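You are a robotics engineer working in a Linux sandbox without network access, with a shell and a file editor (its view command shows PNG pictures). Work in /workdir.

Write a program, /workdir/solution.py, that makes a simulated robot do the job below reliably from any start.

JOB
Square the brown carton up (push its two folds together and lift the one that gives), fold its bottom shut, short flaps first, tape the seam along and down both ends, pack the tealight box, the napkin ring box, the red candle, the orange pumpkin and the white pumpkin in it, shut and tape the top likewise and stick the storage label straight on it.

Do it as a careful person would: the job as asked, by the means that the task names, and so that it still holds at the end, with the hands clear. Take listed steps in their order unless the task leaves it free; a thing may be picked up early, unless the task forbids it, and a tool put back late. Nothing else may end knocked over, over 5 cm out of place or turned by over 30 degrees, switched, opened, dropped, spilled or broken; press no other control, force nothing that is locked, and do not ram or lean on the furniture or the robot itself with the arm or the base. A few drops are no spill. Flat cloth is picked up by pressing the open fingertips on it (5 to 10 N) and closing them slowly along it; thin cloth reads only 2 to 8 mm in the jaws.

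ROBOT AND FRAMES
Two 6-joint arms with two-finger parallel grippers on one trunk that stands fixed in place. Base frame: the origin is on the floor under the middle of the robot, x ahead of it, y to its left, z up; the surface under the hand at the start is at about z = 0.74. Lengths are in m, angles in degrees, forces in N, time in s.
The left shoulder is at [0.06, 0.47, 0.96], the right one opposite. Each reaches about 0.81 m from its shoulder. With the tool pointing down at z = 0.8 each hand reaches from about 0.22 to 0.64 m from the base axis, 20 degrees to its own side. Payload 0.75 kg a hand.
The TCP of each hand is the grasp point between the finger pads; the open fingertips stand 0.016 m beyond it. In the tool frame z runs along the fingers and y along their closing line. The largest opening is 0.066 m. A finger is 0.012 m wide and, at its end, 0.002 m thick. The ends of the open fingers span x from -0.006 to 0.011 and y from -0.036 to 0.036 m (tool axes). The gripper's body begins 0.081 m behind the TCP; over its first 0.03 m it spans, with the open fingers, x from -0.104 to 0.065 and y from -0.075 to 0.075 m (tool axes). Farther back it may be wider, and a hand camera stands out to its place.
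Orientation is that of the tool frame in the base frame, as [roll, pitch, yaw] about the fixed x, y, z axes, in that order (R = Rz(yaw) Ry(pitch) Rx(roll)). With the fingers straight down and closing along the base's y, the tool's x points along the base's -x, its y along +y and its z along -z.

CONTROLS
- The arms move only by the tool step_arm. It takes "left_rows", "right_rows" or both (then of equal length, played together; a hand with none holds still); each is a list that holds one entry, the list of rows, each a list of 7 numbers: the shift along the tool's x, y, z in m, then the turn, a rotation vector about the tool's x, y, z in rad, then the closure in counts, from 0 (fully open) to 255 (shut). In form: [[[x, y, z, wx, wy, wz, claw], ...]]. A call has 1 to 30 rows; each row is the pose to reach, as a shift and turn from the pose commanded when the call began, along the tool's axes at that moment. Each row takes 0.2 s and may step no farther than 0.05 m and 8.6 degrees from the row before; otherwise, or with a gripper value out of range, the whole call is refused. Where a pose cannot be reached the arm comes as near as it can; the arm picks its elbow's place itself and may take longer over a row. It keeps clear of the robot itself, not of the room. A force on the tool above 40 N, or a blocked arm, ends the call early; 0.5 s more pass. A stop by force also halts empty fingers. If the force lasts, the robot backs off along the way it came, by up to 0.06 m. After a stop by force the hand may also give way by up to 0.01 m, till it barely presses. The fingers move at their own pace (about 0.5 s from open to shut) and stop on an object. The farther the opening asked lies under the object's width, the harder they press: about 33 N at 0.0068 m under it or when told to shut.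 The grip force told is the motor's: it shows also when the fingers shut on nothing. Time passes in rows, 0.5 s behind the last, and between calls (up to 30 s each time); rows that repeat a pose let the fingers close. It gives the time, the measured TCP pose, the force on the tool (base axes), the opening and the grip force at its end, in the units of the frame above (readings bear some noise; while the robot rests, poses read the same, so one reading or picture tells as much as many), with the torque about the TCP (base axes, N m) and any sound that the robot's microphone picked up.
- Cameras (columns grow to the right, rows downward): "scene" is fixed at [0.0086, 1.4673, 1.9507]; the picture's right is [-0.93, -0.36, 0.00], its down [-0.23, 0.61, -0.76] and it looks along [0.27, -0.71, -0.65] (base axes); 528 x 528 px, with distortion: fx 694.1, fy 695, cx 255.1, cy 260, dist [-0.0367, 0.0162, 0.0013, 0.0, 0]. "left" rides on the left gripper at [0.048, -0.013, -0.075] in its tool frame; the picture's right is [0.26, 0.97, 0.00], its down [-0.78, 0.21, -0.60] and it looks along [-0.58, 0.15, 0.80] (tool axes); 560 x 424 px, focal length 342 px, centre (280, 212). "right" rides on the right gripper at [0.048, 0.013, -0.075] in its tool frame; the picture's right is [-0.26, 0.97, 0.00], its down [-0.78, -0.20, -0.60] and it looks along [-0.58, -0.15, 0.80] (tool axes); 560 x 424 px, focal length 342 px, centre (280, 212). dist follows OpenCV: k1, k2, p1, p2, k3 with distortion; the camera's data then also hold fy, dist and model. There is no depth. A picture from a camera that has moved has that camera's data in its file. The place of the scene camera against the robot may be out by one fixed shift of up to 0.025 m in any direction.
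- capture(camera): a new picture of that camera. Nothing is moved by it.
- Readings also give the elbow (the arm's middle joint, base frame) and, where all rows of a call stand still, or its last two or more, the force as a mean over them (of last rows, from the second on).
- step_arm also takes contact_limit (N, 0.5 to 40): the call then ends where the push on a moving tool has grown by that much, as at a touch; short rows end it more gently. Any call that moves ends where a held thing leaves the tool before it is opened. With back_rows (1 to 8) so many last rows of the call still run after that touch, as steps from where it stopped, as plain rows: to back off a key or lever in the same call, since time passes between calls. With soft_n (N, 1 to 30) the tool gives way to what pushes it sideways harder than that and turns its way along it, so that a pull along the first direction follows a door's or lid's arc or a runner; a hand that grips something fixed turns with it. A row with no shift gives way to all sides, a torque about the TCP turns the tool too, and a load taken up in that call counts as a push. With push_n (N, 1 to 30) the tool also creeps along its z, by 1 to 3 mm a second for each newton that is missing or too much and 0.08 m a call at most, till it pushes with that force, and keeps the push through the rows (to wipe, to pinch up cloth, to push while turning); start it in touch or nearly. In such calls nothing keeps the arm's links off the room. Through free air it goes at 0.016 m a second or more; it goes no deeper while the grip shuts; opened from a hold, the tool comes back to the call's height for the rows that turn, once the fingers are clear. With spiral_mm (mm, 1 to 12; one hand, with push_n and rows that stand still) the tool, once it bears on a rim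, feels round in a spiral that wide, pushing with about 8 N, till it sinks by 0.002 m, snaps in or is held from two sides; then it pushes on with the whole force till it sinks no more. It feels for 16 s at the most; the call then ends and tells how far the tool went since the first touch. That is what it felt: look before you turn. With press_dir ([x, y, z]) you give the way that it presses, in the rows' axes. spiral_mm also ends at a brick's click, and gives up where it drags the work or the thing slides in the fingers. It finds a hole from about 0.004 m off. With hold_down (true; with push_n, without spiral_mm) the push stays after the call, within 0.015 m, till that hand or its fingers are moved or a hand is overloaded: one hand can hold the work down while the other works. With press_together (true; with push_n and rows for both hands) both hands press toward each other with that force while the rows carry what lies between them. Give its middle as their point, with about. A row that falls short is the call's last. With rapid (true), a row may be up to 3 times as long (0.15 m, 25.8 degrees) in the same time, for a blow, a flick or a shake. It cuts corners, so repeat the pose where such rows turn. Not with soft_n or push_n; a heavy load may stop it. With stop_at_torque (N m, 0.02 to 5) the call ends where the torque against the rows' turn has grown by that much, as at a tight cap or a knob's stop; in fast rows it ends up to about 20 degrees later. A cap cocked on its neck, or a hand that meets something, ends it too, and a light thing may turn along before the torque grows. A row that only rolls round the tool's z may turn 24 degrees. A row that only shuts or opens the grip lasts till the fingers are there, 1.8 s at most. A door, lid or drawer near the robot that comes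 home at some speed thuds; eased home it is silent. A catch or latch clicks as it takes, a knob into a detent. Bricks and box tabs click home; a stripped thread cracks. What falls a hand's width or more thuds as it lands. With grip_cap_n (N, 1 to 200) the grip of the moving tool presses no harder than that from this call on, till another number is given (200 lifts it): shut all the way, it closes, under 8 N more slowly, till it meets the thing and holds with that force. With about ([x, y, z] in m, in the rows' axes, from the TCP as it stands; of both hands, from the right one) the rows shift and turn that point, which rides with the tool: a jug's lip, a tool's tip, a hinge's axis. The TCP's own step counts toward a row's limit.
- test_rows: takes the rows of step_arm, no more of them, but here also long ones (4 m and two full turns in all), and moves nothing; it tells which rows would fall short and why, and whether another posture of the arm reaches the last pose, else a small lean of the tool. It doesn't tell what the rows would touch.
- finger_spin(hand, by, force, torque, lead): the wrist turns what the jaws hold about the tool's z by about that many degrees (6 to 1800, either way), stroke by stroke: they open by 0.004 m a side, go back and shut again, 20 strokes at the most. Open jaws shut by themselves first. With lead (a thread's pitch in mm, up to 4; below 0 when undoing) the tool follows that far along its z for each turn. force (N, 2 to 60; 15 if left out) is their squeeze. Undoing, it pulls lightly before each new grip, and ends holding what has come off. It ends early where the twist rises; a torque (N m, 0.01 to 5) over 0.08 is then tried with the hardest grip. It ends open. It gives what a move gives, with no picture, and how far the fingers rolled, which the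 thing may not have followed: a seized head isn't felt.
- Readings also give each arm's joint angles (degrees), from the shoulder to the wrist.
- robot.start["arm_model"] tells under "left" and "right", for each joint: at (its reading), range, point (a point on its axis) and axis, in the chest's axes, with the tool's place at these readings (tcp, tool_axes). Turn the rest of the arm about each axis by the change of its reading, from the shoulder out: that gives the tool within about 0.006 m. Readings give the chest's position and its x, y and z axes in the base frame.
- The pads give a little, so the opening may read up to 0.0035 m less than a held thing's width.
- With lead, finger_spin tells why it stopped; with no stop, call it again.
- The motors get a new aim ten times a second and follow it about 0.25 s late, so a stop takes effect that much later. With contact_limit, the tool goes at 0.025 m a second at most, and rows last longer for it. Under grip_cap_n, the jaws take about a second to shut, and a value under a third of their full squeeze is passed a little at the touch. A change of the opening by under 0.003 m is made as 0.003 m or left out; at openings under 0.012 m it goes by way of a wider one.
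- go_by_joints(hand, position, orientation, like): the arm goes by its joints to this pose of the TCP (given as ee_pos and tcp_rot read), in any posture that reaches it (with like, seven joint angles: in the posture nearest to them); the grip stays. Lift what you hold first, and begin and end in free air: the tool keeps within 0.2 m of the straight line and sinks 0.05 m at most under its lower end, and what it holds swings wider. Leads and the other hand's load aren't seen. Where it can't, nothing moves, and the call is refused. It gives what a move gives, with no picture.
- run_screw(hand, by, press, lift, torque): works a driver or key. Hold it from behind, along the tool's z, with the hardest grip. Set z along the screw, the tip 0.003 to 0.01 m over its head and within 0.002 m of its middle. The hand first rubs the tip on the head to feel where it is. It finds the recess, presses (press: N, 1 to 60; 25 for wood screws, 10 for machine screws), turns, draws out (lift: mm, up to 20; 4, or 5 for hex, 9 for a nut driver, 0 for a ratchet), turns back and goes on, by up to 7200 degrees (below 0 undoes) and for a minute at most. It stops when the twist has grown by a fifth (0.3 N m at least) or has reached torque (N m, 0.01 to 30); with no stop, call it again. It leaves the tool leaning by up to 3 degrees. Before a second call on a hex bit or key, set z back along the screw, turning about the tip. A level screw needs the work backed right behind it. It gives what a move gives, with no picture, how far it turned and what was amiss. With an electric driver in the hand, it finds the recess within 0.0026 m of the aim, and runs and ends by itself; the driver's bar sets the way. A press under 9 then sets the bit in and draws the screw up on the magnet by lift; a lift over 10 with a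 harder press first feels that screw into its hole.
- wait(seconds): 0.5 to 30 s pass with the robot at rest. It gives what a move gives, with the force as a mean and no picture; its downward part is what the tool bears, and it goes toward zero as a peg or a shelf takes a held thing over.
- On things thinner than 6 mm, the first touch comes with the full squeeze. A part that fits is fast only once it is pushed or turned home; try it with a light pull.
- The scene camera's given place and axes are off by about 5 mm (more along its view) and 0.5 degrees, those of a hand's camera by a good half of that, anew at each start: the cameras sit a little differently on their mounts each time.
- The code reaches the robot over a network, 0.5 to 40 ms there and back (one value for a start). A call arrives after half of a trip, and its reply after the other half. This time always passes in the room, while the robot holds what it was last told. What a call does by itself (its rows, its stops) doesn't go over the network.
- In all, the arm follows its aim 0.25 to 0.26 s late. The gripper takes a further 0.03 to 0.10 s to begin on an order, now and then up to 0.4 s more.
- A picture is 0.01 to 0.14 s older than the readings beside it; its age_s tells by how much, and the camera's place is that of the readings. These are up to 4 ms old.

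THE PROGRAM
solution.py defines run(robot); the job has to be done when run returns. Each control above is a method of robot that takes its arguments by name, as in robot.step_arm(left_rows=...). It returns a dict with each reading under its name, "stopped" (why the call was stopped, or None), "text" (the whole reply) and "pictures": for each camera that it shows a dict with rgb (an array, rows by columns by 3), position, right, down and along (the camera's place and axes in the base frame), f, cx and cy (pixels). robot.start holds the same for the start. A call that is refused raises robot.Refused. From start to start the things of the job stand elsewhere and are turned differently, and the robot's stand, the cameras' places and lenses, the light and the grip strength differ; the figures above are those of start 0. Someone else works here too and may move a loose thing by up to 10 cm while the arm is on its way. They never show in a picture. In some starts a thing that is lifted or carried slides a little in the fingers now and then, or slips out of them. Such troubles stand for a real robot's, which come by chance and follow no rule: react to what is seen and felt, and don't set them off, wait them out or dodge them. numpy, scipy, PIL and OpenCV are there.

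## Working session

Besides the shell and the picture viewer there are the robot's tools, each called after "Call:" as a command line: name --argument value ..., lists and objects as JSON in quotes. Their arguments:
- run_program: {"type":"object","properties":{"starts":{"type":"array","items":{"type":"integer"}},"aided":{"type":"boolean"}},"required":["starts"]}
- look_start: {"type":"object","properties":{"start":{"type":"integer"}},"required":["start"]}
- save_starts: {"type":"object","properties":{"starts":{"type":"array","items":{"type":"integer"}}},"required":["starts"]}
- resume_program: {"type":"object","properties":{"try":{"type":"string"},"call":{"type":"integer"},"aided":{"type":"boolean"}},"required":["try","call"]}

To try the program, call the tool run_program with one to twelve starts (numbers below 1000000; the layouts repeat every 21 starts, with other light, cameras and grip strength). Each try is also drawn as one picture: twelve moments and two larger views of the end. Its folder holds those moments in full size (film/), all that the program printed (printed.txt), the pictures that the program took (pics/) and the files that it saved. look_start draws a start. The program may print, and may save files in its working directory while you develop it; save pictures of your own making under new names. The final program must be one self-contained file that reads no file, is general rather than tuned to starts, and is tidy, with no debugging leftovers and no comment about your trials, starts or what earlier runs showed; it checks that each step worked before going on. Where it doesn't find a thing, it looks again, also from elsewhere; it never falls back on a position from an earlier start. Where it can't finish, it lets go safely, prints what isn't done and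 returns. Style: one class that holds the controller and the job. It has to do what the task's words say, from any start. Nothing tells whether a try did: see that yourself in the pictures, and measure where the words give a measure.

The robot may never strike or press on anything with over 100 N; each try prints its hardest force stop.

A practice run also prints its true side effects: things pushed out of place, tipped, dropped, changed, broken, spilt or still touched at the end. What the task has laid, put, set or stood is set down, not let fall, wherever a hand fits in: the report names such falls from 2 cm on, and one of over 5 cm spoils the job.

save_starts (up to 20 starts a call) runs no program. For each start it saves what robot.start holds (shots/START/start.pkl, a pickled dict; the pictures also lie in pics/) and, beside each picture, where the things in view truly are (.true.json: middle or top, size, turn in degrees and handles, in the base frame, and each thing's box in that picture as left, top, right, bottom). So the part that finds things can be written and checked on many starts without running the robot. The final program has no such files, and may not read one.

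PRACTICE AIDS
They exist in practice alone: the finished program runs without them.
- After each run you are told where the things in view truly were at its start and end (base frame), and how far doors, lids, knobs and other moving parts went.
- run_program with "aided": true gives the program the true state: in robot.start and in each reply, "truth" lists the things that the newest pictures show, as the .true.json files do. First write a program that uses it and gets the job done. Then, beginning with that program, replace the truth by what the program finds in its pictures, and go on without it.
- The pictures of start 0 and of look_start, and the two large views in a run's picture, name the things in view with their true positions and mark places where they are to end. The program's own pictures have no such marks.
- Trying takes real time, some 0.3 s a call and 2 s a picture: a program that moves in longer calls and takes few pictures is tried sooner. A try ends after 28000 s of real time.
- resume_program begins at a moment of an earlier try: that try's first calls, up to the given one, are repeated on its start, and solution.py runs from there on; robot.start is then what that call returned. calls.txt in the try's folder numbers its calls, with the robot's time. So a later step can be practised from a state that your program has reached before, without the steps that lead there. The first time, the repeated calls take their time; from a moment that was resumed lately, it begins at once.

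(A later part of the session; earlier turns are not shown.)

```bash
cd /workdir && cat src/00_head.py src/10_ctrl.py
```

```text
"""Erect, tape, pack, close and label a carton with two arms."""
import itertools
import re
from types import SimpleNamespace

import cv2
import numpy as np
from scipy import ndimage, optimize
from scipy.spatial.transform import Rotation

HANDS = ("left", "right")
SIDE = {"left": -1.0, "right": 1.0}
OTHER = {"left": "right", "right": "left"}
TABLE = 0.74
X, Y, Z = np.eye(3)

# The arms: links, joint ranges and how their soft servos trail a command.
SHOULDER = {"left": np.array([0.06, 0.47, 0.96]), "right": np.array([0.06, -0.47, 0.96])}
UPPER_ARM = np.array([0.0595, 0.0, 0.3])
FOREARM = 0.3
WRIST_TO_TCP = 0.1997
TIP = 0.016
JOINT_RANGE = np.radians([[-175, 175], [-104, 70], [2, 178], [-175, 175], [-105, 126], [-175, 175]])
STIFFNESS = np.array([43.0, 265.0, 227.0, 78.0, 37.0, 10.4])
SAG_PER_NM = np.radians([0.0, 0.149, 0.156, 0.65, 0.3, 2.8])
FRICTION = np.radians([0.1, 0.116, 0.42, 0.12, 0.19, 0.2])
FRICTION_PER_NM = np.radians([0.0, 0.093, 0.0, 0.0, 0.0, 0.0])
SWEEP = np.array([1.0, 1.0, 1.0, 0.3, 0.3, 0.1])
MOST_LAG = 0.047
MOST_LIFT = 11.2
ROW_TIME = 0.2
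OPEN, SHUT = 0, 255

# The hand behind its fingers, as blocks in the tool frame: rail, two cameras and wrist.
HAND_BLOCKS = [((-0.02, -0.077, -0.095), (0.02, 0.077, -0.07)), ((0.02, -0.03, -0.1), (0.065, 0.03, -0.07)),
               ((-0.115, -0.03, -0.135), (-0.02, 0.03, -0.088)), ((-0.04, -0.04, -0.23), (0.04, 0.04, -0.095))]

# The carton: from its middle to the long and short walls and to their creases; its flaps and card.
HALF = (0.087, 0.122)
CREASE = (0.056, 0.052)
FLAP = 0.0855
CARD = 0.004
FLOOR = 0.008
TOP, END = CREASE[0] + CARD / 2, HALF[1] + CARD / 2

# The folds of the flat carton, from the middle of its lower long wall, and the spots of the hands that bear on them.
FOLD = {"left": 0.12, "right": -0.29}
FOLD_TIP = {"left": np.array([-0.005, 0.0, TIP]), "right": np.array([0.002, -0.012, TIP])}
FOLD_JAWS = {"left": 0.066, "right": 0.024}
FINGER_BACK = np.array([0.002, 0.015, TIP - 0.03])

# Where the carton best stands, and the farthest places, about its foot, to which the work takes the wrists.
WORK_PLACE = np.array([0.38, -0.02])
FAR_WRISTS = [("left", (0, 0.03, 0.3)), ("right", (0, -0.35, 0.2)), ("right", (-0.2, 0.29, 0.3))]

# Shares of a model's edges that are found in the pictures when it fits well, and at the least.
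GOOD_FIT, FAIR_FIT = 0.4, 0.35

# Joint angles (degrees) at which a hand rests, without and with the gun, and from which it looks over the table.
REST, GUN_REST = (10, -15, 105, 0, 90, 10), (42, -9, 106, 77, -30, -75)
SURVEY = [(20, 5, 95, 0, 95, 20), (0, 15, 100, 65, 75, 20), (25, 30, 50, 50, 70, 105), (45, 10, 65, 10, 85, 140),
          (45, 10, 90, -25, 115, -35), (30, 25, 60, -35, 100, -55), (50, 15, 80, -55, 55, -100),
          (35, -10, 120, -50, 75, -80), (35, -15, 105, 5, 105, -10)]

TRIES = 4


class Unfinished(Exception):
    """A step of the job could not be done."""


def closure(width):
    """The gripper's counts for an opening."""
    return 255 * (1 - width / 0.066)


def unit(v):
    v = np.asarray(v, float)
    return v / np.linalg.norm(v, axis=-1, keepdims=True)


def turn(axis, degrees):
    """Rotation matrix about an axis."""
    return cv2.Rodrigues(np.asarray(axis, float) * np.radians(degrees))[0]


def pose(position=(0, 0, 0), rotation=None):
    out = np.eye(4)
    out[:3, 3] = position
    if rotation is not None:
        out[:3, :3] = rotation
    return out


def inverse(frame):
    return pose(-frame[:3, :3].T @ frame[:3, 3], frame[:3, :3].T)


def apply(frame, points):
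    return np.asarray(points, float) @ frame[:3, :3].T + frame[:3, 3]


def rotvec(rotation):
    return Rotation.from_matrix(rotation).as_rotvec()


def blend(a, b, share):
    """The pose a share of the way from a to b."""
    swing = cv2.Rodrigues(rotvec(a[:3, :3].T @ b[:3, :3]) * share)[0]
    return pose(a[:3, 3] + share * (b[:3, 3] - a[:3, 3]), a[:3, :3] @ swing)


def gap(a, b):
    """Distance (m) and angle (degrees) between two poses."""
    return (np.linalg.norm(a[:3, 3] - b[:3, 3]),
            np.degrees(np.linalg.norm(rotvec(a[:3, :3].T @ b[:3, :3]))))


def aim(along, jaws):
    """Tool rotation with the fingers along one direction and closing as nearly as can be along another."""
    z = unit(along)
    x = unit(np.cross(jaws, z))
    return np.column_stack([x, np.cross(z, x), z])


def at_tip(point, rotation, tip=TIP * Z):
    """Tool pose that puts the middle between the fingertips, or another spot of the tool, at a point."""
    return pose(np.asarray(point, float) - rotation @ tip, rotation)


def arm_chain(hand, q):
    """Points and axes of the six joints, and the tool's pose."""
    s, deg = SIDE[hand], np.degrees(q)
    r1 = turn(Z, s * deg[0])
    r2 = r1 @ turn(Y, deg[1])
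    r3 = r2 @ turn(Y, deg[2])
    r4 = r3 @ turn(Z, s * deg[3])
    r5 = r4 @ turn(Y, deg[4])
    shoulder = SHOULDER[hand]
    elbow = shoulder + r2 @ UPPER_ARM
    wrist = elbow + FOREARM * r3[:, 2]
    points = np.array([shoulder, shoulder, elbow, wrist, wrist, wrist])
    axes = np.array([s * Z, r1[:, 1], r1[:, 1], s * r3[:, 2], r4[:, 1], s * r5[:, 2]])
    return points, axes, pose(wrist + WRIST_TO_TCP * r5[:, 2], r5 @ turn(Z, s * deg[5]))


def arm_postures(hand, tool):
    """The two sets of joint angles that give a tool pose, and how far inside its reach the wrist is."""
    s = SIDE[hand]
    w = tool[:3, 3] - WRIST_TO_TCP * tool[:3, 2] - SHOULDER[hand]
    upper, crook = np.linalg.norm(UPPER_ARM), np.arctan2(UPPER_ARM[0], UPPER_ARM[2])
    bend = np.arccos(np.clip((w @ w - upper ** 2 - FOREARM ** 2) / (2 * upper * FOREARM), -1, 1))
    q1 = np.arctan2(w[1], w[0])
    q2 = (np.arctan2(np.hypot(w[0], w[1]), w[2]) - crook
          - np.arctan2(FOREARM * np.sin(bend), upper + FOREARM * np.cos(bend)))
    q3 = bend + crook
    rest = (turn(Z, np.degrees(q1)) @ turn(Y, np.degrees(q2 + q3))).T @ tool[:3, :3]
    postures = []
    for flip in (1, -1):
        q4 = np.arctan2(flip * rest[1, 2], flip * rest[0, 2])
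        q5 = flip * np.arccos(np.clip(rest[2, 2], -1, 1))
        roll = (turn(Z, np.degrees(q4)) @ turn(Y, np.degrees(q5))).T @ rest
        postures.append(np.array([s * q1, q2, q3, s * q4, q5, s * np.arctan2(roll[1, 0], roll[0, 0])]))
    return postures, upper + FOREARM - np.linalg.norm(w)


def nearest_posture(hand, tool, near):
    postures, spare = arm_postures(hand, tool)
    return min(postures, key=lambda q: np.abs(q - near).sum()), spare


def in_range(q, margin=0.0):
    return bool((q > JOINT_RANGE[:, 0] + margin).all() and (q < JOINT_RANGE[:, 1] - margin).all())


def stages(route, pace):
    """Postures in even steps along a route of postures, without its first."""
    steps = []
    for start, end in zip(route, route[1:]):
        change = np.abs(end - start)
        count = max(change.sum() / 0.33, change @ [0.6, 0.6, 0.4, 0.15, 0.2, 0.0] / 0.08) / pace
        steps += list(np.linspace(start, end, int(count) + 2)[1:])
    return steps


def levers(hand, q, point):
    """How a point of the tool moves with each joint."""
    points, axes, tool = arm_chain(hand, q)
    return np.cross(axes, apply(tool, point) - points)


def weight_torques(hand, q, load=None):
    """Torque of the links' weight, and of a load (mass, place in the tool frame), at each joint."""
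    points, axes, tool = arm_chain(hand, q)
    masses = [(0.79, points[1] + 0.69 * (points[2] - points[1]), 2),
              (0.73, points[2] + 0.625 * (points[3] - points[2]), 3),
              (0.75, apply(tool, [-0.008, 0.0, -0.105]), 6)]
    if load is not None:
        masses.append((load[0], apply(tool, load[1]), 6))
    torques = np.zeros(6)
    for mass, place, joints in masses:
        lever = place - points[:joints]
        torques[:joints] += 9.81 * mass * (axes[:joints, 1] * lever[:, 0] - axes[:joints, 0] * lever[:, 1])
    return torques


def camera_mount(hand):
    """Nominal pose of a hand's camera in its tool frame."""
    s = SIDE[hand]
    return pose([0.048, 0.0136 * s, -0.0748], aim([-0.5768, -0.1525 * s, 0.8025], [-0.7757, -0.2057 * s, -0.5966]))


def small_motion(shift, swing):
    return pose(shift, cv2.Rodrigues(np.asarray(swing, float))[0])


def robust_step(misses, x, width):
    """One step of a fit of values x, each expected within about one of zero, that discounts misses beyond a width."""
    miss = misses(x)
    slope = np.column_stack([(misses(x + 1e-3 * e) - miss) / 1e-3 for e in np.eye(len(x))])
    weight = 0.5 / (1 + (miss / width) ** 2) ** 2 / width ** 2
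    doubt = np.linalg.inv(slope.T @ (slope * weight[:, None]) + np.eye(len(x)))
    return x - doubt @ (slope.T @ (weight * miss) + x), doubt


def project(view, points):
    """Pixels at which points show in a view, and their depths."""
    local = apply(inverse(view.frame), points)
    depth = local[..., 2]
    flat = local[..., :2] / np.maximum(depth, 1e-3)[..., None]
    return flat * view.f + view.centre, depth


def sight(view, pixels):
    """Unit rays through pixels, in the camera's axes."""
    flat = (np.asarray(pixels, float) - view.centre) / view.f
    return unit(np.concatenate([flat, np.ones_like(flat[..., :1])], axis=-1))


def on_level(view, pixels, height):
    """Where the rays through pixels meet a level plane."""
    rays = sight(view, pixels) @ view.frame[:3, :3].T
    return view.frame[:3, 3] + rays * ((height - view.frame[2, 3]) / rays[..., 2:])


def block_points(low, high, step=0.008):
    """Points all over the faces of an upright block."""
    grid = np.stack(np.meshgrid(*[np.linspace(a, b, int(np.ceil((b - a) / step)) + 1) for a, b in zip(low, high)]), -1)
    grid = grid.reshape(-1, 3)
    return grid[(np.isclose(grid, low) | np.isclose(grid, high)).any(1)]


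def block(frame, low, high):
    """A solid: the frame at its middle and its half sizes."""
    low, high = np.asarray(low, float), np.asarray(high, float)
    return frame @ pose((low + high) / 2), (high - low) / 2


def clearance(points, solids, enough=0.05):
    """Least distance from points to solids, up to what is enough; below zero where a point lies inside one.

    A solid with only two half sizes is an upright cylinder.
    """
    least = enough
    low, high = points.min(0), points.max(0)
    for frame, half in solids:
        if np.linalg.norm(np.clip(frame[:3, 3], low, high) - frame[:3, 3]) > np.linalg.norm(half) + max(least, 0):
            continue
        local = (points - frame[:3, 3]) @ frame[:3, :3]
        if len(half) == 2:
            local = np.column_stack([np.hypot(local[:, 0], local[:, 1]), local[:, 2]])
        beyond = np.abs(local) - half
        beyond = beyond[(beyond < least).all(1)]
        if len(beyond):
            least = min(least, (np.linalg.norm(np.maximum(beyond, 0), axis=1) + np.minimum(beyond.max(1), 0)).min())
    return least


def finger_points(width):
    """Points on the two tapering fingers, in the tool frame."""
    back, across, outer, side = np.reshape(np.meshgrid(np.arange(0, 0.088, 0.007), (-1, 0, 1), (0, 1), (-1, 1)), (4, -1))
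    wide, thick = np.interp(back, [0, 0.056], [0.006, 0.027]), np.interp(back, [0, 0.056], [0.003, 0.025])
    return np.column_stack([0.002 + across * wide, side * (width / 2 + outer * thick), TIP - back])


HAND_POINTS = np.vstack([block_points(low, high, 0.016) for low, high in HAND_BLOCKS])


def carton_at(frame, skew=0.0, upper=(0, 0, 0, 0), lower=(0, 0, 0, 0)):
    """A state of the carton: y runs along its seam, z toward its upper flaps, and sides count from +x round z."""
    return SimpleNamespace(frame=frame, skew=skew, upper=np.array(upper, float), lower=np.array(lower, float))


def lying_carton(floor, opening):
    """The carton lying on a long wall, whose middle is floor, and opened by so many degrees."""
    middle = CARD * Z + turn(X, 90 - opening) @ Z * (HALF[0] - CARD / 2)
    return carton_at(floor @ pose(middle, turn(Y, -90)), opening - 90)


def wall_frame(carton, side):
    """Frame in the middle of a wall, with x out of it."""
    inner = turn(Z, 90 * side + carton.skew * (1 - side % 2)) @ X * (HALF[side % 2] - CARD / 2)
    return carton.frame @ pose(inner, turn(Z, 90 * side + carton.skew * (side % 2))) @ pose(X * CARD / 2)


def flap_frame(carton, side, angle, end=1):
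    """Frame on a flap's crease, with z along the flap and x out of its outer face."""
    return wall_frame(carton, side) @ pose(rotation=turn(X, 90 - 90 * end)) @ pose(CREASE[side % 2] * Z, turn(Y, -angle))


def carton_solids(carton):
    """The four walls, four upper and four lower flaps."""
    sizes = [np.array([CARD / 2, HALF[1 - side % 2] - CARD / 2, CREASE[side % 2]]) for side in range(4)]
    solids = [(wall_frame(carton, side), size) for side, size in enumerate(sizes)]
    for end, angles in ((1, carton.upper), (-1, carton.lower)):
        solids += [(flap_frame(carton, side, angle, end) @ pose(Z * FLAP / 2), np.array([CARD / 2, sizes[side][1] - 0.002, FLAP / 2]))
                   for side, angle in enumerate(angles)]
    return solids


def hidden(eye, points, solids):
    """Which points are hidden from an eye by solids."""
    out = np.zeros(len(points), bool)
    for frame, half in solids:
        start, way = apply(inverse(frame), eye), (points - eye) @ frame[:3, :3] + 1e-12
        shares = np.sort([(half - 0.0003 - start) / way, (0.0003 - half - start) / way], axis=0)
        out |= np.maximum(shares[0].max(1), 0) < np.minimum(shares[1].min(1), 1)
    return out


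def along_lines(vertices, lines, step):
    """Spots at even steps along lines between vertices: the line of each, and its share of the way."""
    counts = np.round(np.linalg.norm(vertices[lines[:, 0]] - vertices[lines[:, 1]], axis=1) / step).astype(int)
    return np.repeat(lines, counts, axis=0), np.concatenate([(np.arange(count) + 0.5) / count for count in counts])[:, None]


def corners(low, high):
    return np.array(list(itertools.product(*zip(low, high))))


def lathe(profile, middle=(0, 0)):
    """Points on a round body, given by radii and heights."""
    return np.array([(middle[0] + radius * np.cos(a), middle[1] + radius * np.sin(a), height)
                     for radius, height in profile for a in np.arange(24) * np.pi / 12])


BLOCK_EDGES = np.array([(k, k | bit) for k in range(8) for bit in (1, 2, 4) if not k & bit])

# Colours against the table's, in logs: red over green, blue over green, and green from darkest to lightest.
COLOURS = {"wood": [(0.02, -0.04, -1.2, 0.4), (-0.07, 0.1, -1.2, 0.5), (0.1, -0.13, -1.2, -0.1), (0.18, -0.13, -1.5, -0.4),
                    (-0.15, 0.17, 0.0, 0.5), (-0.12, 0.27, 0.1, 0.6)],
           "other": [(0.2, 0.2, -1.0, 0.1), (-0.28, 0.43, -3.0, -0.4), (-0.05, 0.28, -3.0, -1.0)],
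           "green": [(-0.95, 0.08, -0.6, 0.3), (-0.7, 0.15, -1.2, 0.5), (-0.5, 0.0, -1.8, -0.3)],
           "blue": [(-0.62, 0.86, -1.2, 0.3), (-0.48, 0.7, -0.5, 0.5), (-0.36, 0.7, -1.8, -0.7)],
           "red": [(0.95, 0.25, -2.0, -0.3), (0.7, 0.15, -2.0, -0.9), (0.5, 0.39, -1.5, 0.0)],
           "orange": [(0.45, -0.55, -1.3, 0.4), (0.16, -0.52, -0.8, 0.4), (0.3, -0.27, -0.4, 0.6), (0.18, 0.0, 0.1, 0.7)],
< truncated lines 357-373 >
...EMS = ("tealight box", "napkin ring box", "red candle", "orange pumpkin", "white pumpkin")
SEARCH = 50
DROOP = 12
ROUND = ("red candle", "orange pumpkin", "white pumpkin")
ROLLER, ROLLER_RADIUS = np.array([0.2405, -0.035, 0.0]), 0.012
GUN_GRIP = pose([0.0655, 0, 0.012], aim(-Z, -Y))
GUN_MASS, GUN_MIDDLE = 0.5, (0.128, 0.01, 0)
GUN_TURNS = list(itertools.product((68, 60), (0, -15, -30, 15, -45, 35, -70, 60, -100), (0, 3, 5, 7, 9, 11)))

# Taping: the roller's run along the seam and its press there, its heights on an end wall, and the spots to be covered.
SEAM, TOP_PRESS = (-0.1, 0.114), 7.0
END_SPOTS = np.array([0.014, 0.033, 0.052])
TAPE_SPOTS = [*[(np.array([0, -END, z]), -Y) for z in (0.008, 0.028, 0.048)],
              *[(np.array([0, y, TOP]), Z) for y in np.linspace(-0.109, 0.109, 12)],
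              *[(np.array([0, END, z]), Y) for z in (0.048, 0.028, 0.008)]]

# Between which openings the jaws hold a thing.
HELD_WIDTH, ITEM_WIDTH = {GUN: (0.017, 0.027), LABEL: (-0.002, 0.004)}, (0.034, 0.06)

# How well a thing's colours have to match its shape, at the least.
LEAST_MATCH = {GUN: 0.9, LABEL: 0.15, "white pumpkin": 0.25}


def thing_solids(name, frame):
    """Solids round a loose thing."""
    solids = []
    for _, points in SHAPES[name]:
        middle, half = block(frame, points.min(0), points.max(0))
        solids.append((middle, half if len(points) == 8 else half[1:]))
    if name == GUN:
        solids[1] = block(frame, [0.17, -0.03, -0.028], [0.225, 0.02, 0.025])
        solids.append((frame @ pose([0.236, -0.026, 0]), np.array([0.021, 0.028])))
    return solids


class CartonPacker:
    """Drives the two arms through the job."""

    def __init__(self, robot):
        self.robot = robot
        self.dice = np.random.default_rng(0)
        self.things = {}
        self.fixtures = [block(np.eye(4), [-0.3, -0.6, 0], [0.17, 0.6, 0.835])]
        self.fixtures += [(pose(shoulder - 0.06 * Z), np.array([0.09, 0.11])) for shoulder in SHOULDER.values()]
        self.heard = ""
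        self.carton = None
        self.gun_place = None
        self.taped = False
        self.bare = np.ones(len(TAPE_SPOTS), bool)
        self.troubles = 0
        self.table_edge = 0.2
        self.arms = {}
        for hand in HANDS:
            q = np.radians(np.delete(robot.start[f"{hand}_joint angles"], 2))
            self.arms[hand] = SimpleNamespace(
                read=q, goal=q, asked=q, sent=None, lean=np.zeros(6), trim=np.zeros(6), claw=OPEN, load=None,
                push=np.zeros(3), point=TIP * Z, holds=None, grip=None, wood=None,
                offsets=np.zeros(6), base=np.eye(4), mount=camera_mount(hand), width=0.066, force=np.zeros(3))
        self.note(robot.start)

    # ---------------------------------------------------------------- the controller

    def note(self, reply):
        """Take over the readings of a reply."""
        self.reply = reply
        self.heard += " ".join(line for line in reply["text"].splitlines() if line.startswith("heard"))
        for hand, arm in self.arms.items():
            rotation = Rotation.from_euler("xyz", reply[f"{hand}_tcp_rot"], degrees=True).as_matrix()
            told = np.radians(np.delete(reply[f"{hand}_joint angles"], 2))
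            fine = nearest_posture(hand, pose(reply[f"{hand}_ee_pos"], rotation), told)[0]
            arm.read = fine if np.abs(fine - told).max() < 0.004 else told
            arm.width = reply[f"{hand}_width"]
            arm.force = np.array(reply[f"{hand}_force"])
        return reply

    def tool_at(self, hand, q):
        """True pose of the tool at these joint readings."""
        arm = self.arms[hand]
        return arm.base @ arm_chain(hand, q + arm.offsets)[2]

    def tool(self, hand):
        return self.tool_at(hand, self.arms[hand].read)

    def goal(self, hand):
        return self.tool_at(hand, self.arms[hand].goal)

    def postures(self, hand, tool, margin=0.03):
        """Joint readings at which the tool truly has a pose."""
        arm = self.arms[hand]
        postures, spare = arm_postures(hand, inverse(arm.base) @ tool)
        return [q - arm.offsets for q in postures if spare > margin / 5 and in_range(q - arm.offsets, margin)]

    def posture(self, hand, tool, near, margin=0.01):
        """Joint readings, close to given ones, at which the tool has a pose.

        The tool may lean a little aside: where the wrist is nearly straight, so that the forearm need not spin round,
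        and where the shoulder cannot raise the arm.
        """
        arm = self.arms[hand]
        wanted, last = inverse(arm.base) @ tool, near + arm.offsets
        q, spare = nearest_posture(hand, wanted, last)
        free = np.ones(6)
        play = np.arcsin(min(1, np.interp(abs(q[4]), [0.2, 0.42], [0.15, 0]) / (abs(q[4]) + 1e-6)))
        if play:
            q, free[3] = q + np.clip((last - q)[3], -play, play) * np.array([0, 0, 0, 1, 0, -1]), 0
        if q[1] < last[1] and self.stalls(hand, near):
            q[1], free[1] = last[1], 0
        for _ in range(0 if free.all() else 5):
            _, axes, now = arm_chain(hand, q)
            miss = np.r_[apply(wanted, arm.point) - apply(now, arm.point), 0.01 * rotvec(wanted[:3, :3] @ now[:3, :3].T)]
            q += np.linalg.lstsq(np.hstack([levers(hand, q, arm.point), 0.01 * axes]).T * free, miss, rcond=None)[0]
        if spare < margin / 5 or not in_range(q - arm.offsets, margin):
            raise Unfinished(f"the {hand} hand cannot reach {np.round(tool[:3, 3], 3)}")
        return q - arm.offsets

    def stalls(self, hand, q):
        """Whether an arm and its load are stretched too far out for the shoulder to raise them."""
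        return self.arms[hand].load is not None and weight_torques(hand, q, self.arms[hand].load)[1] > MOST_LIFT

    def command(self, hand, q):
        """The pose to ask for so that the soft joints, with their sag and friction, arrive at q."""
        arm = self.arms[hand]
        arm.lean = np.clip(arm.lean + (q - arm.goal) / np.radians(0.08), -1, 1)
        arm.goal = q
        torques = weight_torques(hand, q, arm.load)
        lead = (FRICTION + FRICTION_PER_NM * np.abs(torques)) * arm.lean - SAG_PER_NM * torques
        strain = levers(hand, q, arm.point) @ arm.push / STIFFNESS
        lead += strain / max(1, np.linalg.norm(strain @ levers(hand, q, TIP * Z)) / MOST_LAG)
        arm.asked = q + lead + arm.trim
        return arm_chain(hand, arm.asked)[2]

    def jump(self, hand, q):
        """Go to a posture by an absolute command, which also pins down what the robot was last told."""
        arm = self.arms[hand]
        asked = self.command(hand, q)
        self.note(self.robot.go_by_joints(
            hand=hand, position=asked[:3, 3].tolist(), like=np.degrees(np.insert(q, 2, 0)).tolist(),
            orientation=Rotation.from_matrix(asked[:3, :3]).as_euler("xyz", degrees=True).tolist()))
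        arm.sent = asked

    def play(self, tracks, pushes=None, jolts=2, **options):
        """Run joint tracks (hand -> postures, one a row) together.

        pushes gives the forces that hands are to exert by the last row, and from then on.
        jolts is how often the move is taken up again after a stop by force at a hand that pushes on purpose.
        """
        count = max(len(track) for track in tracks.values())
        ramps = {hand: np.linspace(arm.push, (pushes or {}).get(hand, arm.push), count + 1)[1:] for hand, arm in self.arms.items()}
        steps = {hand: np.pad(tracks.get(hand, [arm.goal]), ((0, count), (0, 0)), "edge")[:count] for hand, arm in self.arms.items()}
        for first in range(0, count, 30):
            rows = {f"{hand}_rows": [self.rows(hand, steps[hand][first:first + 30], ramps[hand][first:])] for hand in tracks}
            reply = self.note(self.robot.step_arm(**rows, rapid=True, **options))
            if reply["stopped"] or "out of reach" in reply["text"]:
                self.relax()
                jolt = re.search(r"row (\d+) \((left|right) hand\): the force", reply["stopped"] or "")
                if not (jolts and jolt and ramps[jolt[2]].any()):
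                    raise Unfinished(f"a move fell short: {reply['stopped'] or 'out of reach'}")
                row = first + int(jolt[1]) - 1
                self.play({hand: np.linspace(arm.goal, steps[hand][row], 5) for hand, arm in self.arms.items()},
                          {hand: ramps[hand][row] * (0.8 if hand == jolt[2] else 1) for hand in HANDS}, jolts - 1)
                return self.play({hand: steps[hand][row:] for hand in tracks}, pushes, jolts - 1, **options)

    def rows(self, hand, track, pushes):
        """The rows that lead a hand along a track while it exerts these forces."""
        arm, rows = self.arms[hand], []
        origin = inverse(arm.sent)
        for q, arm.push in zip(track, pushes):
            arm.sent = self.command(hand, q)
            step = origin @ arm.sent
            rows.append([*step[:3, 3].tolist(), *rotvec(step[:3, :3]).tolist(), arm.claw])
        return rows

    def relax(self):
        """Let both hands stay where they are, without pushing."""
        for hand, arm in self.arms.items():
            arm.goal, arm.lean, arm.push = arm.read, np.zeros(6), np.zeros(3)
            self.jump(hand, arm.read)

    def track(self, starts, paths, speed, spin, margin=0.01):
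        """Joint tracks that lead the tools from postures along straight lines through poses, in step with each other."""
        last = {hand: self.tool_at(hand, q) for hand, q in starts.items()}
        tracks = {hand: [q] for hand, q in starts.items()}
        for k in range(max(len(path) for path in paths.values())):
            ends = {hand: path[min(k, len(path) - 1)] for hand, path in paths.items()}
            time = max(np.max(np.divide(gap(last[hand], end), (speed, spin))) for hand, end in ends.items())
            done, shares = 0, list(np.linspace(1, 0, int(time / ROW_TIME - 1e-6) + 1, endpoint=False))
            while shares:
                row = {hand: self.posture(hand, blend(last[hand], end, shares[-1]), tracks[hand][-1], margin)
                       for hand, end in ends.items()}
                if all(np.abs(q - tracks[hand][-1]).max() < 0.28 for hand, q in row.items()):
                    done = shares.pop()
                    for hand, q in row.items():
                        tracks[hand].append(q)
                elif shares[-1] - done > 1e-4:
                    shares.append((shares[-1] + done) / 2)
                else:
                    raise Unfinished("a wrist cannot follow its way")
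            last = ends
        return {hand: track[1:] for hand, track in tracks.items()}

    def move(self, speed=0.15, spin=50, exact=False, pushes=None, **paths):
        """Move hands through true tool poses, as in move(left=pose, right=[pose, pose])."""
        paths = {hand: [path] if isinstance(path, np.ndarray) else list(path) for hand, path in paths.items()}
        self.play(self.track({hand: self.arms[hand].goal for hand in paths}, paths, speed, spin), pushes)
        if exact:
            self.settle(*paths)

    def swing(self, **routes):
        """Move hands through free air by turning their joints evenly from posture to posture."""
        tracks = {}
        for hand, route in routes.items():
            arm = self.arms[hand]
            arm.trim, arm.push = np.zeros(6), np.zeros(3)
            tracks[hand] = stages([arm.goal, *route], 0.5 if arm.holds else 1.0)
        self.play(tracks)

    def settle(self, *hands, tolerance=0.0015):
        """In free air, trim the command till the tools are where they are meant to be."""
        for _ in range(3):
            off = [hand for hand in hands
                   if gap(self.tool(hand), self.goal(hand))[0] > tolerance and not self.stalls(hand, self.arms[hand].goal)]
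            if not off:
                return
            for hand in off:
                arm = self.arms[hand]
                error = arm.goal - arm.read
                arm.trim = arm.trim + np.clip(error, -0.03, 0.03) * np.where(error * arm.lean > 0, 0.9, 0.3)
                arm.lean = np.clip(arm.lean + error / np.radians(0.15), -1, 1)
            self.play({hand: [self.arms[hand].goal] for hand in off})

    def claw(self, rows=3, cap=None, **closures):
        """Set grippers, as in claw(left=SHUT)."""
        for hand, closure in closures.items():
            self.arms[hand].claw = float(closure)
        options = {} if cap is None else {"grip_cap_n": cap}
        self.play({hand: [self.arms[hand].goal] * rows for hand in closures}, **options)

    def press(self, rows=3, **forces):
        """Change the forces that hands exert where they are, as in press(left=-5 * Z)."""
        self.play({hand: [self.arms[hand].goal] * rows for hand in forces}, forces)

    def feel(self, way, most, *hands):
        """Move hands along a way in small steps, till each is held back by what it touches."""
        for _ in range(int(most / 0.003)):
            self.move(**{hand: self.shifted(hand, 0.003 * way) for hand in hands})
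            hands = [hand for hand in hands if (self.goal(hand) - self.tool(hand))[:3, 3] @ way < 0.0035]
            if not hands:
                return
        raise Unfinished(f"the {hands[0]} hand touches nothing")

    def felt(self, hand):
        """Force on a hand's working point, from how far its joints are pushed off their command."""
        arm = self.arms[hand]
        torques = weight_torques(hand, arm.read, arm.load)
        doubt = FRICTION + FRICTION_PER_NM * np.abs(torques)
        off = (arm.read - arm.asked - SAG_PER_NM * torques) / doubt
        give = levers(hand, arm.read, arm.point) / (STIFFNESS * doubt)[:, None]
        return np.linalg.solve(give.T @ give + np.eye(3) / 15 ** 2, give.T @ off)

    def arm_solids(self, hand, q=None):
        """Blocks round an arm, its hand and what it holds."""
        arm = self.arms[hand]
        joints, _, tool = arm_chain(hand, (arm.read if q is None else q) + arm.offsets)
        links = [block(pose(a, aim(b - a, np.cross(Z, joints[3] - joints[0]))), [-0.035, -0.035, -0.03], [0.035, 0.035, 0.32])
                 for a, b in (joints[1:3], joints[2:4])]
        fingers = [block(tool, [0.002 - wide, -arm.width / 2 - wide, TIP - far], [0.002 + wide, arm.width / 2 + wide, TIP - near])
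                   for near, far, wide in ((0, 0.02, 0.01), (0.02, 0.04, 0.018), (0.04, 0.086, 0.026))]
        return links + fingers + [block(tool, *ends) for ends in HAND_BLOCKS] + (
            thing_solids(arm.holds, tool @ arm.grip) if arm.holds else [])

    def shifted(self, hand, shift):
        return pose(shift) @ self.goal(hand)

    def pause(self, seconds):
        self.note(self.robot.wait(seconds=seconds))

    def tip(self, hand):
        """Where a hand's working point is."""
        return apply(self.tool(hand), self.arms[hand].point)
```

```bash
cd /workdir && sed -n 1,22p src/10_ctrl.py | head -0; grep -n "COLOURS = " src/*.py; sed -n 108,132p src/10_ctrl.py; cat src/15_plan.py src/90_job.py dev/h.py
```

```text
src/10_ctrl.py:105:COLOURS = {"wood": [(0.02, -0.04, -1.2, 0.4), (-0.07, 0.1, -1.2, 0.5), (0.1, -0.13, -1.2, -0.1), (0.18, -0.13, -1.5, -0.4),
           "green": [(-0.95, 0.08, -0.6, 0.3), (-0.7, 0.15, -1.2, 0.5), (-0.5, 0.0, -1.8, -0.3)],
           "blue": [(-0.62, 0.86, -1.2, 0.3), (-0.48, 0.7, -0.5, 0.5), (-0.36, 0.7, -1.8, -0.7)],
           "red": [(0.95, 0.25, -2.0, -0.3), (0.7, 0.15, -2.0, -0.9), (0.5, 0.39, -1.5, 0.0)],
           "orange": [(0.45, -0.55, -1.3, 0.4), (0.16, -0.52, -0.8, 0.4), (0.3, -0.27, -0.4, 0.6), (0.18, 0.0, 0.1, 0.7)],
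           "white": [(-0.31, 0.42, -0.1, 2.0), (-0.24, 0.34, 0.55, 2.0)]}

# The loose things, each as convex parts with their colours, and how high its frame lies above the table.
GUN, LABEL = "tape gun", "label"
PUMPKIN = lathe([(0.016, -0.019), (0.0245, -0.011), (0.027, 0.0), (0.0245, 0.011), (0.016, 0.019)])
SHAPES = {"tealight box": [(("green",), corners((-0.041, -0.021, -0.018), (0.041, 0.021, 0.018)))],
          "napkin ring box": [(("blue",), corners((-0.045, -0.0225, -0.02), (0.045, 0.0225, 0.02)))],
          "red candle": [(("red",), lathe([(0.024, -0.019), (0.024, 0.019)]))],
          "orange pumpkin": [(("orange",), PUMPKIN)],
          "white pumpkin": [(("white",), PUMPKIN)],
          LABEL: [(("white",), corners((-0.057, -0.038, 0), (0.057, 0.038, 0)))],
          GUN: [(("red",), corners((-0.047, -0.0105, -0.014), (0.081, 0.0105, 0.014))),
                (("red",), lathe([(0.037, 0.024)], (0.137, 0.027))),
                (("red", "orange"), lathe([(0.0535, -0.024), (0.0535, 0.024)], (0.137, 0.027)))]}
REST_HEIGHT = {"tealight box": 0.018, "napkin ring box": 0.02, "red candle": 0.019, "orange pumpkin": 0.019,
               "white pumpkin": 0.019, LABEL: 0.075, GUN: 0.029}
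ITEMS = ("tealight box", "napkin ring box", "red candle", "orange pumpkin", "white pumpkin")
SEARCH = 50
DROOP = 12
ROUND = ("red candle", "orange pumpkin", "white pumpkin")
ROLLER, ROLLER_RADIUS = np.array([0.2405, -0.035, 0.0]), 0.012

    # ---------------------------------------------------------------- planning moves

    def room(self, *without):
        """Solids of the furniture, the loose things and the carton, but for those named."""
        solids = [] if "table" in without else [block(np.eye(4), [0, -1, 0], [1.2, 1, TABLE])]
        solids += self.fixtures
        for name, frame in self.things.items():
            if name not in without:
                solids += thing_solids(name, frame)
        return solids + ([] if "carton" in without or not self.carton else carton_solids(self.carton))

    def margin(self, hand, q, solids, width=0.066):
        """How far an arm, its hand and what it holds keep from solids in a posture."""
        arm = self.arms[hand]
        joints, tool = arm_chain(hand, q + arm.offsets)[0], self.tool_at(hand, q)
        points = [apply(tool, HAND_POINTS), apply(tool, finger_points(width))]
        if arm.holds:
            points += [apply(frame, block_points(-half, half, 0.025) if len(half) == 3 else lathe([half, half * [1, -1]]))
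                       for frame, half in thing_solids(arm.holds, tool @ arm.grip)]
        upper_arm = pose((joints[1] + joints[2]) / 2, aim(joints[2] - joints[1], X + Y)), np.array([0.05, 0.15])
        return min(clearance(np.vstack(points), [*solids, upper_arm]), clearance(np.linspace(joints[2], joints[3], 12), solids, 0.085) - 0.035)

    def route(self, hand, target):
        """Postures by way of which an arm gets to a target posture clear of everything, and without holding the gun flat.

        Ways are grown at random from both ends till two of them can be joined.
        """
        armed = self.arms[hand].holds == GUN
        ends = np.array([self.arms[hand].goal, target])
        behind = block(pose([0.69, 0.1, TABLE], turn(Y, 38)), [0, -0.45, 0.12], [0.2, 0.45, 0.45])
        groups = [self.room(), self.arm_solids(OTHER[hand]), [behind]]
        margins = np.array([[self.margin(hand, q, solids) for q in ends] for solids in groups])
        steepest = max(0.4, *[abs(self.tool_at(hand, q)[2, 2]) for q in ends]) + 0.03 if armed else 1

        def is_clear(q):
            gain = 0.04 * 0.995 ** tried * np.linalg.norm((ends - q) * SWEEP, axis=1)
            return abs(self.tool_at(hand, q)[2, 2]) <= steepest and all(
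                self.margin(hand, q, solids) > min(0.03, *(near + gain)) - 0.004 for solids, near in zip(groups, margins))

        def is_open(start, end):
            return all(map(is_clear, self.dice.permutation(stages([start, end], 0.4))))

        def step_from(q):
            if self.dice.uniform() < 0.3:
                up, back = self.dice.uniform(0, (0.12, 0.07))
                return nearest_posture(hand, pose(up * Z) @ arm_chain(hand, q)[2] @ pose(-back * Z), q)[0]
            high = ends[self.dice.integers(2, size=6), range(6)]
            high[:3] = high[0] * self.dice.uniform(0.3, 1), *np.radians([-25, 115 if armed else 80])
            if armed:
                high[3:5] = np.copysign((1.5, 0.38), high[3:5])
            return q + min(1, self.dice.uniform(0, min(1.5, 0.2 + tried / 20))) * (self.dice.normal(high, min(0.4, tried / 300)) - q)

        ways = [[ends[0]]], [[ends[1]]]
        for tried in range(1200):
            own, others = ways[tried % 2], ways[1 - tried % 2]
            way = own[int(len(own) * self.dice.uniform() ** 2)]
            if tried:
                way = [*way, step_from(way[-1])]
                if not (in_range(way[-1], 0.01) and way[-1][2] > 0.25 and is_open(*way[-2:])):
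                    continue
                own.append(way)
            for other in sorted(others, key=lambda other: np.linalg.norm((other[-1] - way[-1]) * SWEEP))[:3]:
                if is_open(way[-1], other[-1]):
                    route = other + way[::-1] if tried % 2 else way + other[::-1]
                    for k in range(len(route) - 2, 0, -1):
                        if is_open(route[k - 1], route[k + 1]):
                            del route[k]
                    if tried > 100: self.say("route", hand, tried, len(route), margins.ravel())
                    return route[1:]
        raise Unfinished(f"the {hand} arm finds no free way")

    def travel(self, hand, q):
        self.swing(**{hand: self.route(hand, q)})

    def follow(self, hand, q, path):
        """Postures along a path of poses, beginning with q at the first; None if the arm cannot follow."""
        try:
            return self.track({hand: q}, {hand: path}, 0.15, 50, 0.03)[hand]
        except Unfinished:
            return None

    def best(self, hand, path_of, options, solids, width=0.066, enough=0.015, onward=False):
        """The option whose path a hand can follow with most room, the earlier ones being preferred.

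        Gives the option, the posture to begin in and the room; None if there is no path to follow.
        With onward, the hand is to go straight to the path from where it is.
        """
        best, top = None, -np.inf
        for rank, option in enumerate(options):
            liking = -0.005 * rank / len(options)
            if top > enough + liking - 1e-4:
                break
            path = path_of(*option)
            if not all(self.postures(hand, tool) for tool in path):
                continue
            for q in (self.follow(hand, self.arms[hand].goal, path[:1]) or [])[-1:] if onward else self.postures(hand, path[0]):
                chain = self.follow(hand, q, path)
                if chain:
                    room = min(self.margin(hand, step, solids, width) for step in chain)
                    straight = max(0, 0.3 - min(abs(step[4]) for step in chain))
                    merit = min(room, enough) + liking - straight / 40 - 1e-6 * np.abs(q - self.arms[hand].goal).sum()
                    if merit > top:
                        best, top = SimpleNamespace(option=option, path=path, posture=q, room=room), merit
        return best

    def can(self, *choices):
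        """Whether there is room for the best of some choices."""
        found = self.best(*choices)
        return found is not None and found.room > -0.004

    def plan(self, hand, path_of, options=((),), solids=(), width=0.066, onward=False):
        """Like best, where the job cannot go on without a path."""
        found = self.best(hand, path_of, options, solids, width, onward=onward)
        if found is None or found.room < -0.012:
            raise Unfinished(f"the {hand} hand has no {'room' if found else 'reach'} for its {path_of.__name__}")
        self.say("plan", hand, path_of.__name__, [o for o in found.option if np.ndim(o) < 2], round(found.room * 1e3), *(np.degrees([self.arms[hand].goal, found.posture]).round().astype(int) if getattr(self, "verbose", 0) else ()))
        return found

    def begin(self, hand, path_of, options=((),), solids=(), width=0.066):
        """Plan a path and bring the hand to its beginning."""
        found = self.plan(hand, path_of, options, solids, width)
        self.travel(hand, found.posture)
        return found

    def rest(self, *hands):
        for hand in hands:
            self.travel(hand, np.radians(GUN_REST if self.arms[hand].holds == GUN else REST))

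    def aim_camera(self, hand, target, bearing=0, slope=55, distance=0.35):
        """Bring a hand's camera to face a target, from a bearing beside the way to its shoulder."""
        arm = self.arms[hand]
        home = unit((SHOULDER[hand] - target) * [1, 1, 0])
        solids = self.room() + self.arm_solids(OTHER[hand])
        choices = []
        for aside, lower, farther, roll in itertools.product((0, -20, 20, -40, 40), (0, -12, 12), (0, 0.06), range(0, 360, 45)):
            way = turn(Z, bearing + aside) @ turn(np.cross(home, Z), slope - lower) @ home
            tool = pose(target + (distance + farther) * way, aim(-way, home) @ turn(Z, roll)) @ inverse(arm.mount)
            choices += [(np.abs(q - arm.goal).sum() + abs(aside) / 8 + abs(lower) / 6 + 30 * farther, q)
                        for q in self.postures(hand, tool, 0.1)]
        for _, q in sorted(choices, key=lambda choice: choice[0]):
            if self.margin(hand, q, solids) > 0.035:
                return self.travel(hand, q)
        raise Unfinished(f"the {hand} camera cannot be brought to face {np.round(target, 2)}")

    def view_of(self, hand, target, *where):
        self.aim_camera(hand, target, *where)
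        self.pause(0.5)
        return self.look(hand)

    # ---------------------------------------------------------------- the job

    def take_stock(self, views=None):
        """Calibrate the arms and find everything on the table."""
        views = views or self.survey()
        self.balance_colours(views)
        self.table_edge = self.find_table_edge(views)
        carton, quality = self.fit_carton(views, lying_carton(self.spot_flat_carton(views), 2), 0.004, 1, 0, 0)
        self.report_carton(carton, quality, [])
        self.carton, self.things = carton, {}
        for name in [name for name in (GUN, LABEL, *ITEMS) if not self.recognise(name, views)]:
            self.locate("left" if name in ITEMS else "right", name)
        self.fixtures.append(block(self.things[LABEL], [-0.034, -0.061, -0.075], [0.086, 0.061, 0]))

    def seal(self):
        """Tape the seam, put the gun back and check the tape."""
        if not self.taped:
            self.tape_seam()
        if self.gun_place is not None:
            if not self.arms["right"].holds:
                self.fetch_gun()
            self.return_gun()
        self.check_tape()

    def back_off(self, hand):
        """Draw a hand away from whatever it is close to."""
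        arm = self.arms[hand]
        solids = self.room() + self.arm_solids(OTHER[hand])
        for _ in range(3):
            if self.margin(hand, arm.goal, solids, arm.width) > 0.02:
                return
            ways = [-self.goal(hand)[:3, 2], *[unit(way) for way in itertools.product((0, -1, 1), (0, -1, 1), (1, 0)) if any(way)]]
            chains = [self.follow(hand, arm.goal, [self.shifted(hand, far * way) for far in np.linspace(0.008, 0.048, 6)]) for way in ways]
            self.play({hand: max(filter(None, chains), default=[arm.goal],
                                 key=lambda chain: sum(self.margin(hand, q, solids, arm.width) for q in chain))})

    def recover(self):
        """After a trouble: stop pushing, note what has left the hands, and bring them to rest."""
        self.relax()
        self.pause(3)
        for hand, arm in self.arms.items():
            if arm.holds and arm.width < HELD_WIDTH.get(arm.holds, ITEM_WIDTH)[0]:
                self.release(hand)
            elif not arm.holds and arm.claw == SHUT:
                self.claw(3, 200, **{hand: closure(0.03)})
        for hand in HANDS:
            self.back_off(hand)
        self.rest("left")
        self.draw_in_gun()
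        self.rest("right")

    def attempt(self, step, *details):
        """Do a step, beginning it anew after a trouble; tell whether it got done."""
        for self.troubles in range(TRIES):
            try:
                if self.troubles:
                    self.recover()
                step(*details)
                return True
            except (Unfinished, self.robot.Refused) as trouble:
                self.complain(trouble)
        return False

    def complain(self, trouble):
        print(f"Trouble: {trouble}.")

    def let_go(self):
        """Set down what the hands still hold, and bring them to rest."""
        self.recover()
        if self.arms["right"].holds == GUN:
            self.return_gun()
        for hand, arm in self.arms.items():
            if arm.holds:
                self.set_down(hand)
        self.rest(*HANDS)

    def work(self):
        def shut(end):
            return [(f"fold the {end}'s short flaps", self.fold_short_flaps), (f"fold the {end}'s long flaps", self.fold_long_flaps),
                    (f"tape the {end} and put the gun back", self.seal)]

        steps = [("find the things", self.take_stock), ("clear the way", self.clear_way), ("square the carton up", self.square_up),
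                 ("stand it bottom up", self.stand_up), *shut("bottom"), ("lay it down", self.lay_down), ("set it upright", self.set_upright),
                 *[(f"pack the {name}", self.pack, name) for name in ITEMS], *shut("top"), ("stick the label on", self.stick_label),
                 ("bring the hands clear", self.rest, *HANDS)]
        while steps and self.attempt(*steps[0][1:]):
            steps.pop(0)
        if steps:
            self.attempt(self.let_go)
            print("Not done: " + "; ".join(step[0] for step in steps) + ".")
        else:
            print("The carton is packed, taped and labelled.")


def run(robot):
    CartonPacker(robot).work()
import sys, os, pickle, time
sys.path.insert(0,'/workdir/dev')
from job import *
np.set_printoptions(precision=4,suppress=True,linewidth=200)
DRY=[]
class Proxy:
    def __init__(s,r): s.r=r; s.n=0; s.start=r.start; s.Refused=r.Refused; s.T={}; s.fresh=set(); s.up(r.start)
    def up(s,x):
        s.fresh=set()
        for t in x.get('truth',[]) or []:
            n=t['name'].replace('brown carton ',''); s.T[n]=t; s.fresh.add(n)
    def __getattr__(s,k):
        f=getattr(s.r,k)
        def g(**a):
            x=f(**a); s.n+=1; s.up(x)
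            extra=[l for l in x['text'].split('\n') if not l.startswith(('time:','left_','right_','chest','taken','stops so far','stopped in','heard: rip')) and 'joints allow' not in l]
            if x.get('stopped') or extra: [print(f'[{s.n}] !! {k}',x.get('stopped'),extra,file=f,flush=True) for f in (open('log.txt','a'),)]
            return x
        return g
class Dev(CartonPacker):
    def __init__(self,robot,state=None):
        if state is None: super().__init__(Proxy(robot))
        else:
            d=pickle.load(open(state if state[0]=='/' else '/workdir/runs/'+state+'.pkl','rb')); n=d.pop('_n'); T=d.pop('_T')
            self.__dict__.update(d); self.robot=Proxy(robot); self.robot.n=n; self.robot.T={**T,**self.robot.T}; self.heard=''
            fresh=CartonPacker(robot) if 'left_joint angles' in robot.start else None
            for h in HANDS:
                for k,v in fresh.arms[h].__dict__.items(): self.arms[h].__dict__.setdefault(k,v)
            for k,v in fresh.__dict__.items(): self.__dict__.setdefault(k,v)
            if 'time' in robot.start: print('resumed',n,self.reply['time'],robot.start['time'])
        os.makedirs('v',exist_ok=True)
    def say(self,*a): print(f'[{self.robot.n} {self.reply["time"]:.0f}s]',*[round(float(x),4) if isinstance(x,(float,np.floating)) else x for x in a],flush=True,file=open('log.txt','a'))
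    def note(self,reply):
        super().note(reply)
        with open('log.pk','ab') as f: pickle.dump({h:(self.robot.n,reply['time'],a.sent,a.read,a.goal,a.push,np.array(reply[h+'_force']),np.array(reply[h+'_moment']),a.width) for h,a in self.arms.items()},f)
        return reply
    def mark(self,name):
        self.note(self.robot.wait(seconds=0.5))
        d={k:v for k,v in self.__dict__.items() if k!='robot'}; d['_n']=self.robot.n; d['_T']=self.robot.T
        pickle.dump(d,open(name+'.pkl','wb')); self.say('MARK',name)
    def look(self,hand,tag=''):
        v=super().look(hand); v.truth={k:self.robot.T[k] for k in self.robot.fresh}; v.tools={h:self.tool(h) for h in HANDS}; v.n=self.robot.n
        pickle.dump(v,open(f'v/{self.robot.n:04d}_{hand}{tag}.pkl','wb')); cv2.imwrite(f'v/{self.robot.n:04d}_{hand}{tag}.jpg',v.rgb[...,::-1])
        return v
    def report_carton(self,c,q,views):
        T=self.robot.T; e=''
        if 'left wall' in T and 'right wall' in T:
            B=true_box(self,0); e='err %s y%.1f'%(((c.frame-B)[:3,3]*1e3).round(),(np.degrees(np.arctan2(-c.frame[0,1],c.frame[1,1])-np.arctan2(B[1,0],B[0,0]))+90)%180-90)
        self.say('carton q%.2f'%q,e,'skew %.1f'%c.skew,c.upper.round()); self.st('',''); pickle.dump((self.carton,c,[v.n for v in views]),open(f'v/{self.robot.n:04d}.fit','wb'))
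        for v in views: cv2.imwrite(f'v/{v.n:04d}_fit.jpg',draw(v,carton_solids(c)))
    def report_thing(self,name,frame,match,q):
        t=self.robot.T.get({GUN:'red tape gun',LABEL:'storage label'}.get(name,name)); e=''
        if t: e=((frame[:3,3]-np.array(t['handles'][0] if name==GUN else t['centre']))*1e3).round(),'y%.0f'%((np.degrees(np.arctan2(frame[1,0],frame[0,0]))-t['yaw']+45)%90-45)
        self.say('see',name,'m%.2f q%.2f'%(match,q),*e)
    def report_gun(self,frame=None,q=0,views=(),tag=''):
        arm=self.arms['right']; G=self.tool('right')@arm.grip; g=self.robot.T.get('red tape gun'); B=self.carton.frame
        if frame is not None:
            D=inverse(G)@frame; self.say('gun fit q%.2f'%q,(D[:3,3]*1e3).round(),np.degrees(rotvec(D[:3,:3])).round(1)); G=frame
            for v in views:
                im=np.ascontiguousarray(v.rgb[...,::-1]); im[~v.clear]//=2
                for _,p in SHAPES[GUN]+[(0,lathe([(.012,-.025),(.012,.025)],ROLLER[:2]))]: cv2.polylines(im,[cv2.convexHull(project(v,apply(G,p))[0].round().astype(np.int32))],True,(255,255,0))
                cv2.imwrite(f'v/{v.n:04d}_fit.jpg',im)
        e=''
        if g:
            hd=np.array(g['handles'][0]); d=G[:3,:3].T@(np.array(g['centre'])-hd); T=self.robot.T
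            sw=np.cross(unit([.0934,.017,0]),unit(d)); ro=hd+G[:3,:3]@cv2.Rodrigues(sw)[0]@[.2345,-.035,0]
            e='true',(apply(inverse(true_box(self,0)),ro)*1e3).round().astype(int),'sw',np.degrees(sw[1:]).round().astype(int)
        self.say(tag,(apply(inverse(B)@G,ROLLER)*1e3).round().astype(int),*e,'w%.1f F%d q2 %.1f'%(arm.width*1e3,np.linalg.norm(arm.force),np.degrees(arm.asked-arm.read)[1]),self.heard.replace('heard: ',''))
    def report_label(self,tag,q=0,frame=None,views=()):
        if not views: self.snap()
        t=self.robot.T.get('storage label'); arm=self.arms['right']; e=''
        if t:
            F=self.tool('right')@arm.grip if arm.holds and tag!='laid' else self.carton.frame@pose(.058*Z,turn(Z,90))
            e=(apply(inverse(F),t['centre'])*1e3).round(),'tilt',t['tilt'],'y%.0f'%((t['yaw']-np.degrees(np.arctan2(F[1,1],F[0,1]))+45)%90-45)
        if frame is not None: D=inverse(F)@frame if t else frame; e=(*e,'fit',(D[:3,3]*1e3).round(),np.degrees(rotvec(D[:3,:3])).round(1))
        for v in views:
            im=np.ascontiguousarray(v.rgb[...,::-1]); cv2.polylines(im,[cv2.convexHull(project(v,apply(frame,SHAPES[LABEL][0][1]))[0].round().astype(np.int32))],True,(255,0,0)); cv2.imwrite(f'v/{v.n:04d}_fit.jpg',im)
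        self.say('label',tag,'q%.2f'%q,*e)
    def attempt(self,step,*d):
        self.stepname=step.__name__+''.join('_'+x.split()[0] for x in d[:1] if x not in HANDS)
        while os.path.exists(self.stepname+'.pkl'): self.stepname+='2'
        self.say('STEP',self.stepname)
        if step.__name__=='let_go' and not getattr(self,'LETGO',0): return
        ok=super().attempt(step,*d)
        if ok: self.done=getattr(self,'done',0)+1; self.mark(self.stepname)
        return ok
    def complain(self,t):
        import traceback
        self.nt=getattr(self,'nt',0)+1; self.say('TROUBLE',self.nt,self.stepname,str(t)[:130],'@',' '.join(f'{f.name}:{f.lineno}' for f in traceback.extract_tb(t.__traceback__)[1:]))
        self.snap('_trouble'); self.mark(f'trouble{self.nt}')
    def go_on(self,most=99):
        """work() without the steps already done"""
        A,k=self.attempt,[0]; d0=getattr(self,'done',0)
        def att(*a):
            k[0]+=1
            return True if k[0]<=d0 or k[0]>d0+most else A(*a)
        type(self).attempt,old=(lambda s,*a:att(*a)),type(self).attempt
        self.work()
    def plan(self,hand,path_of,options=((),),*a,**k): return super().plan(hand,path_of,getattr(self,'FORCE',{}).get(path_of.__name__,options),*a,**k)
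    def snap(self,tag=''):
        p=self.robot.capture(camera='scene')['pictures']['scene']; cv2.imwrite(f'v/{self.robot.n:04d}_scene{tag}.jpg',p['rgb'][...,::-1])
    def st(self,tag='',hands='lr'):
        T=self.robot.T; F=self.robot.fresh
        a=' '.join(''.join(w[0] for w in n.split())+f'={T[n]["now"]:.1f}' for n in sorted(F) if 'now' in T[n] and abs(T[n]['now'])>0.6 and not('bottom' in n and abs(T[n]['now']-90)<.6) and n!='back wall' and not(n=='left wall' and 'right wall' in F))
        c=T['brown carton'] if 'brown carton' in F else None
        self.say(tag,a,'C(%d %d %d y%d t%d)'%(*np.round(np.array(c['centre'])*1e3),c['yaw'],c['tilt']) if c else '',*['|%s e%d,%d,%d F%.1f,%.1f,%.0f w%.1f'%(h[0],*np.round((self.tool(h)-self.goal(h))[:3,3]*1e3),*self.felt(h),self.arms[h].width*1e3) for h in HANDS if h[0] in hands])

def readlog(run):
    out=[]
    with open(f'/workdir/runs/{run}/log.pk','rb') as f:
        while True:
            try: out.append(pickle.load(f))
            except EOFError: return out
def true_box(J,off=(-0.001,0.005,0)):
    T=J.robot.T; l,r=np.array(T['left wall']['centre']),np.array(T['right wall']['centre']); d=l-r
    return pose((l+r)/2+off,turn(Z,np.degrees(np.arctan2(-d[0],d[1]))))

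def draw(v,solids):
    im=np.ascontiguousarray(v.rgb[...,::-1]); im[~v.clear]//=2
    P=np.vstack([apply(f,corners(-h,h)) for f,h in solids]); l,t=along_lines(P,np.vstack([BLOCK_EDGES+k for k in range(0,len(P),8)]),.006)
    S=P[l[:,0]]*(1-t)+P[l[:,1]]*t
    for c,r in project(v,S[~hidden(v.frame[:3,3],S,solids)])[0].round().astype(int):
        if 0<=c<560 and 0<=r<424: im[r,c]=(255,255,0)
    return im
```

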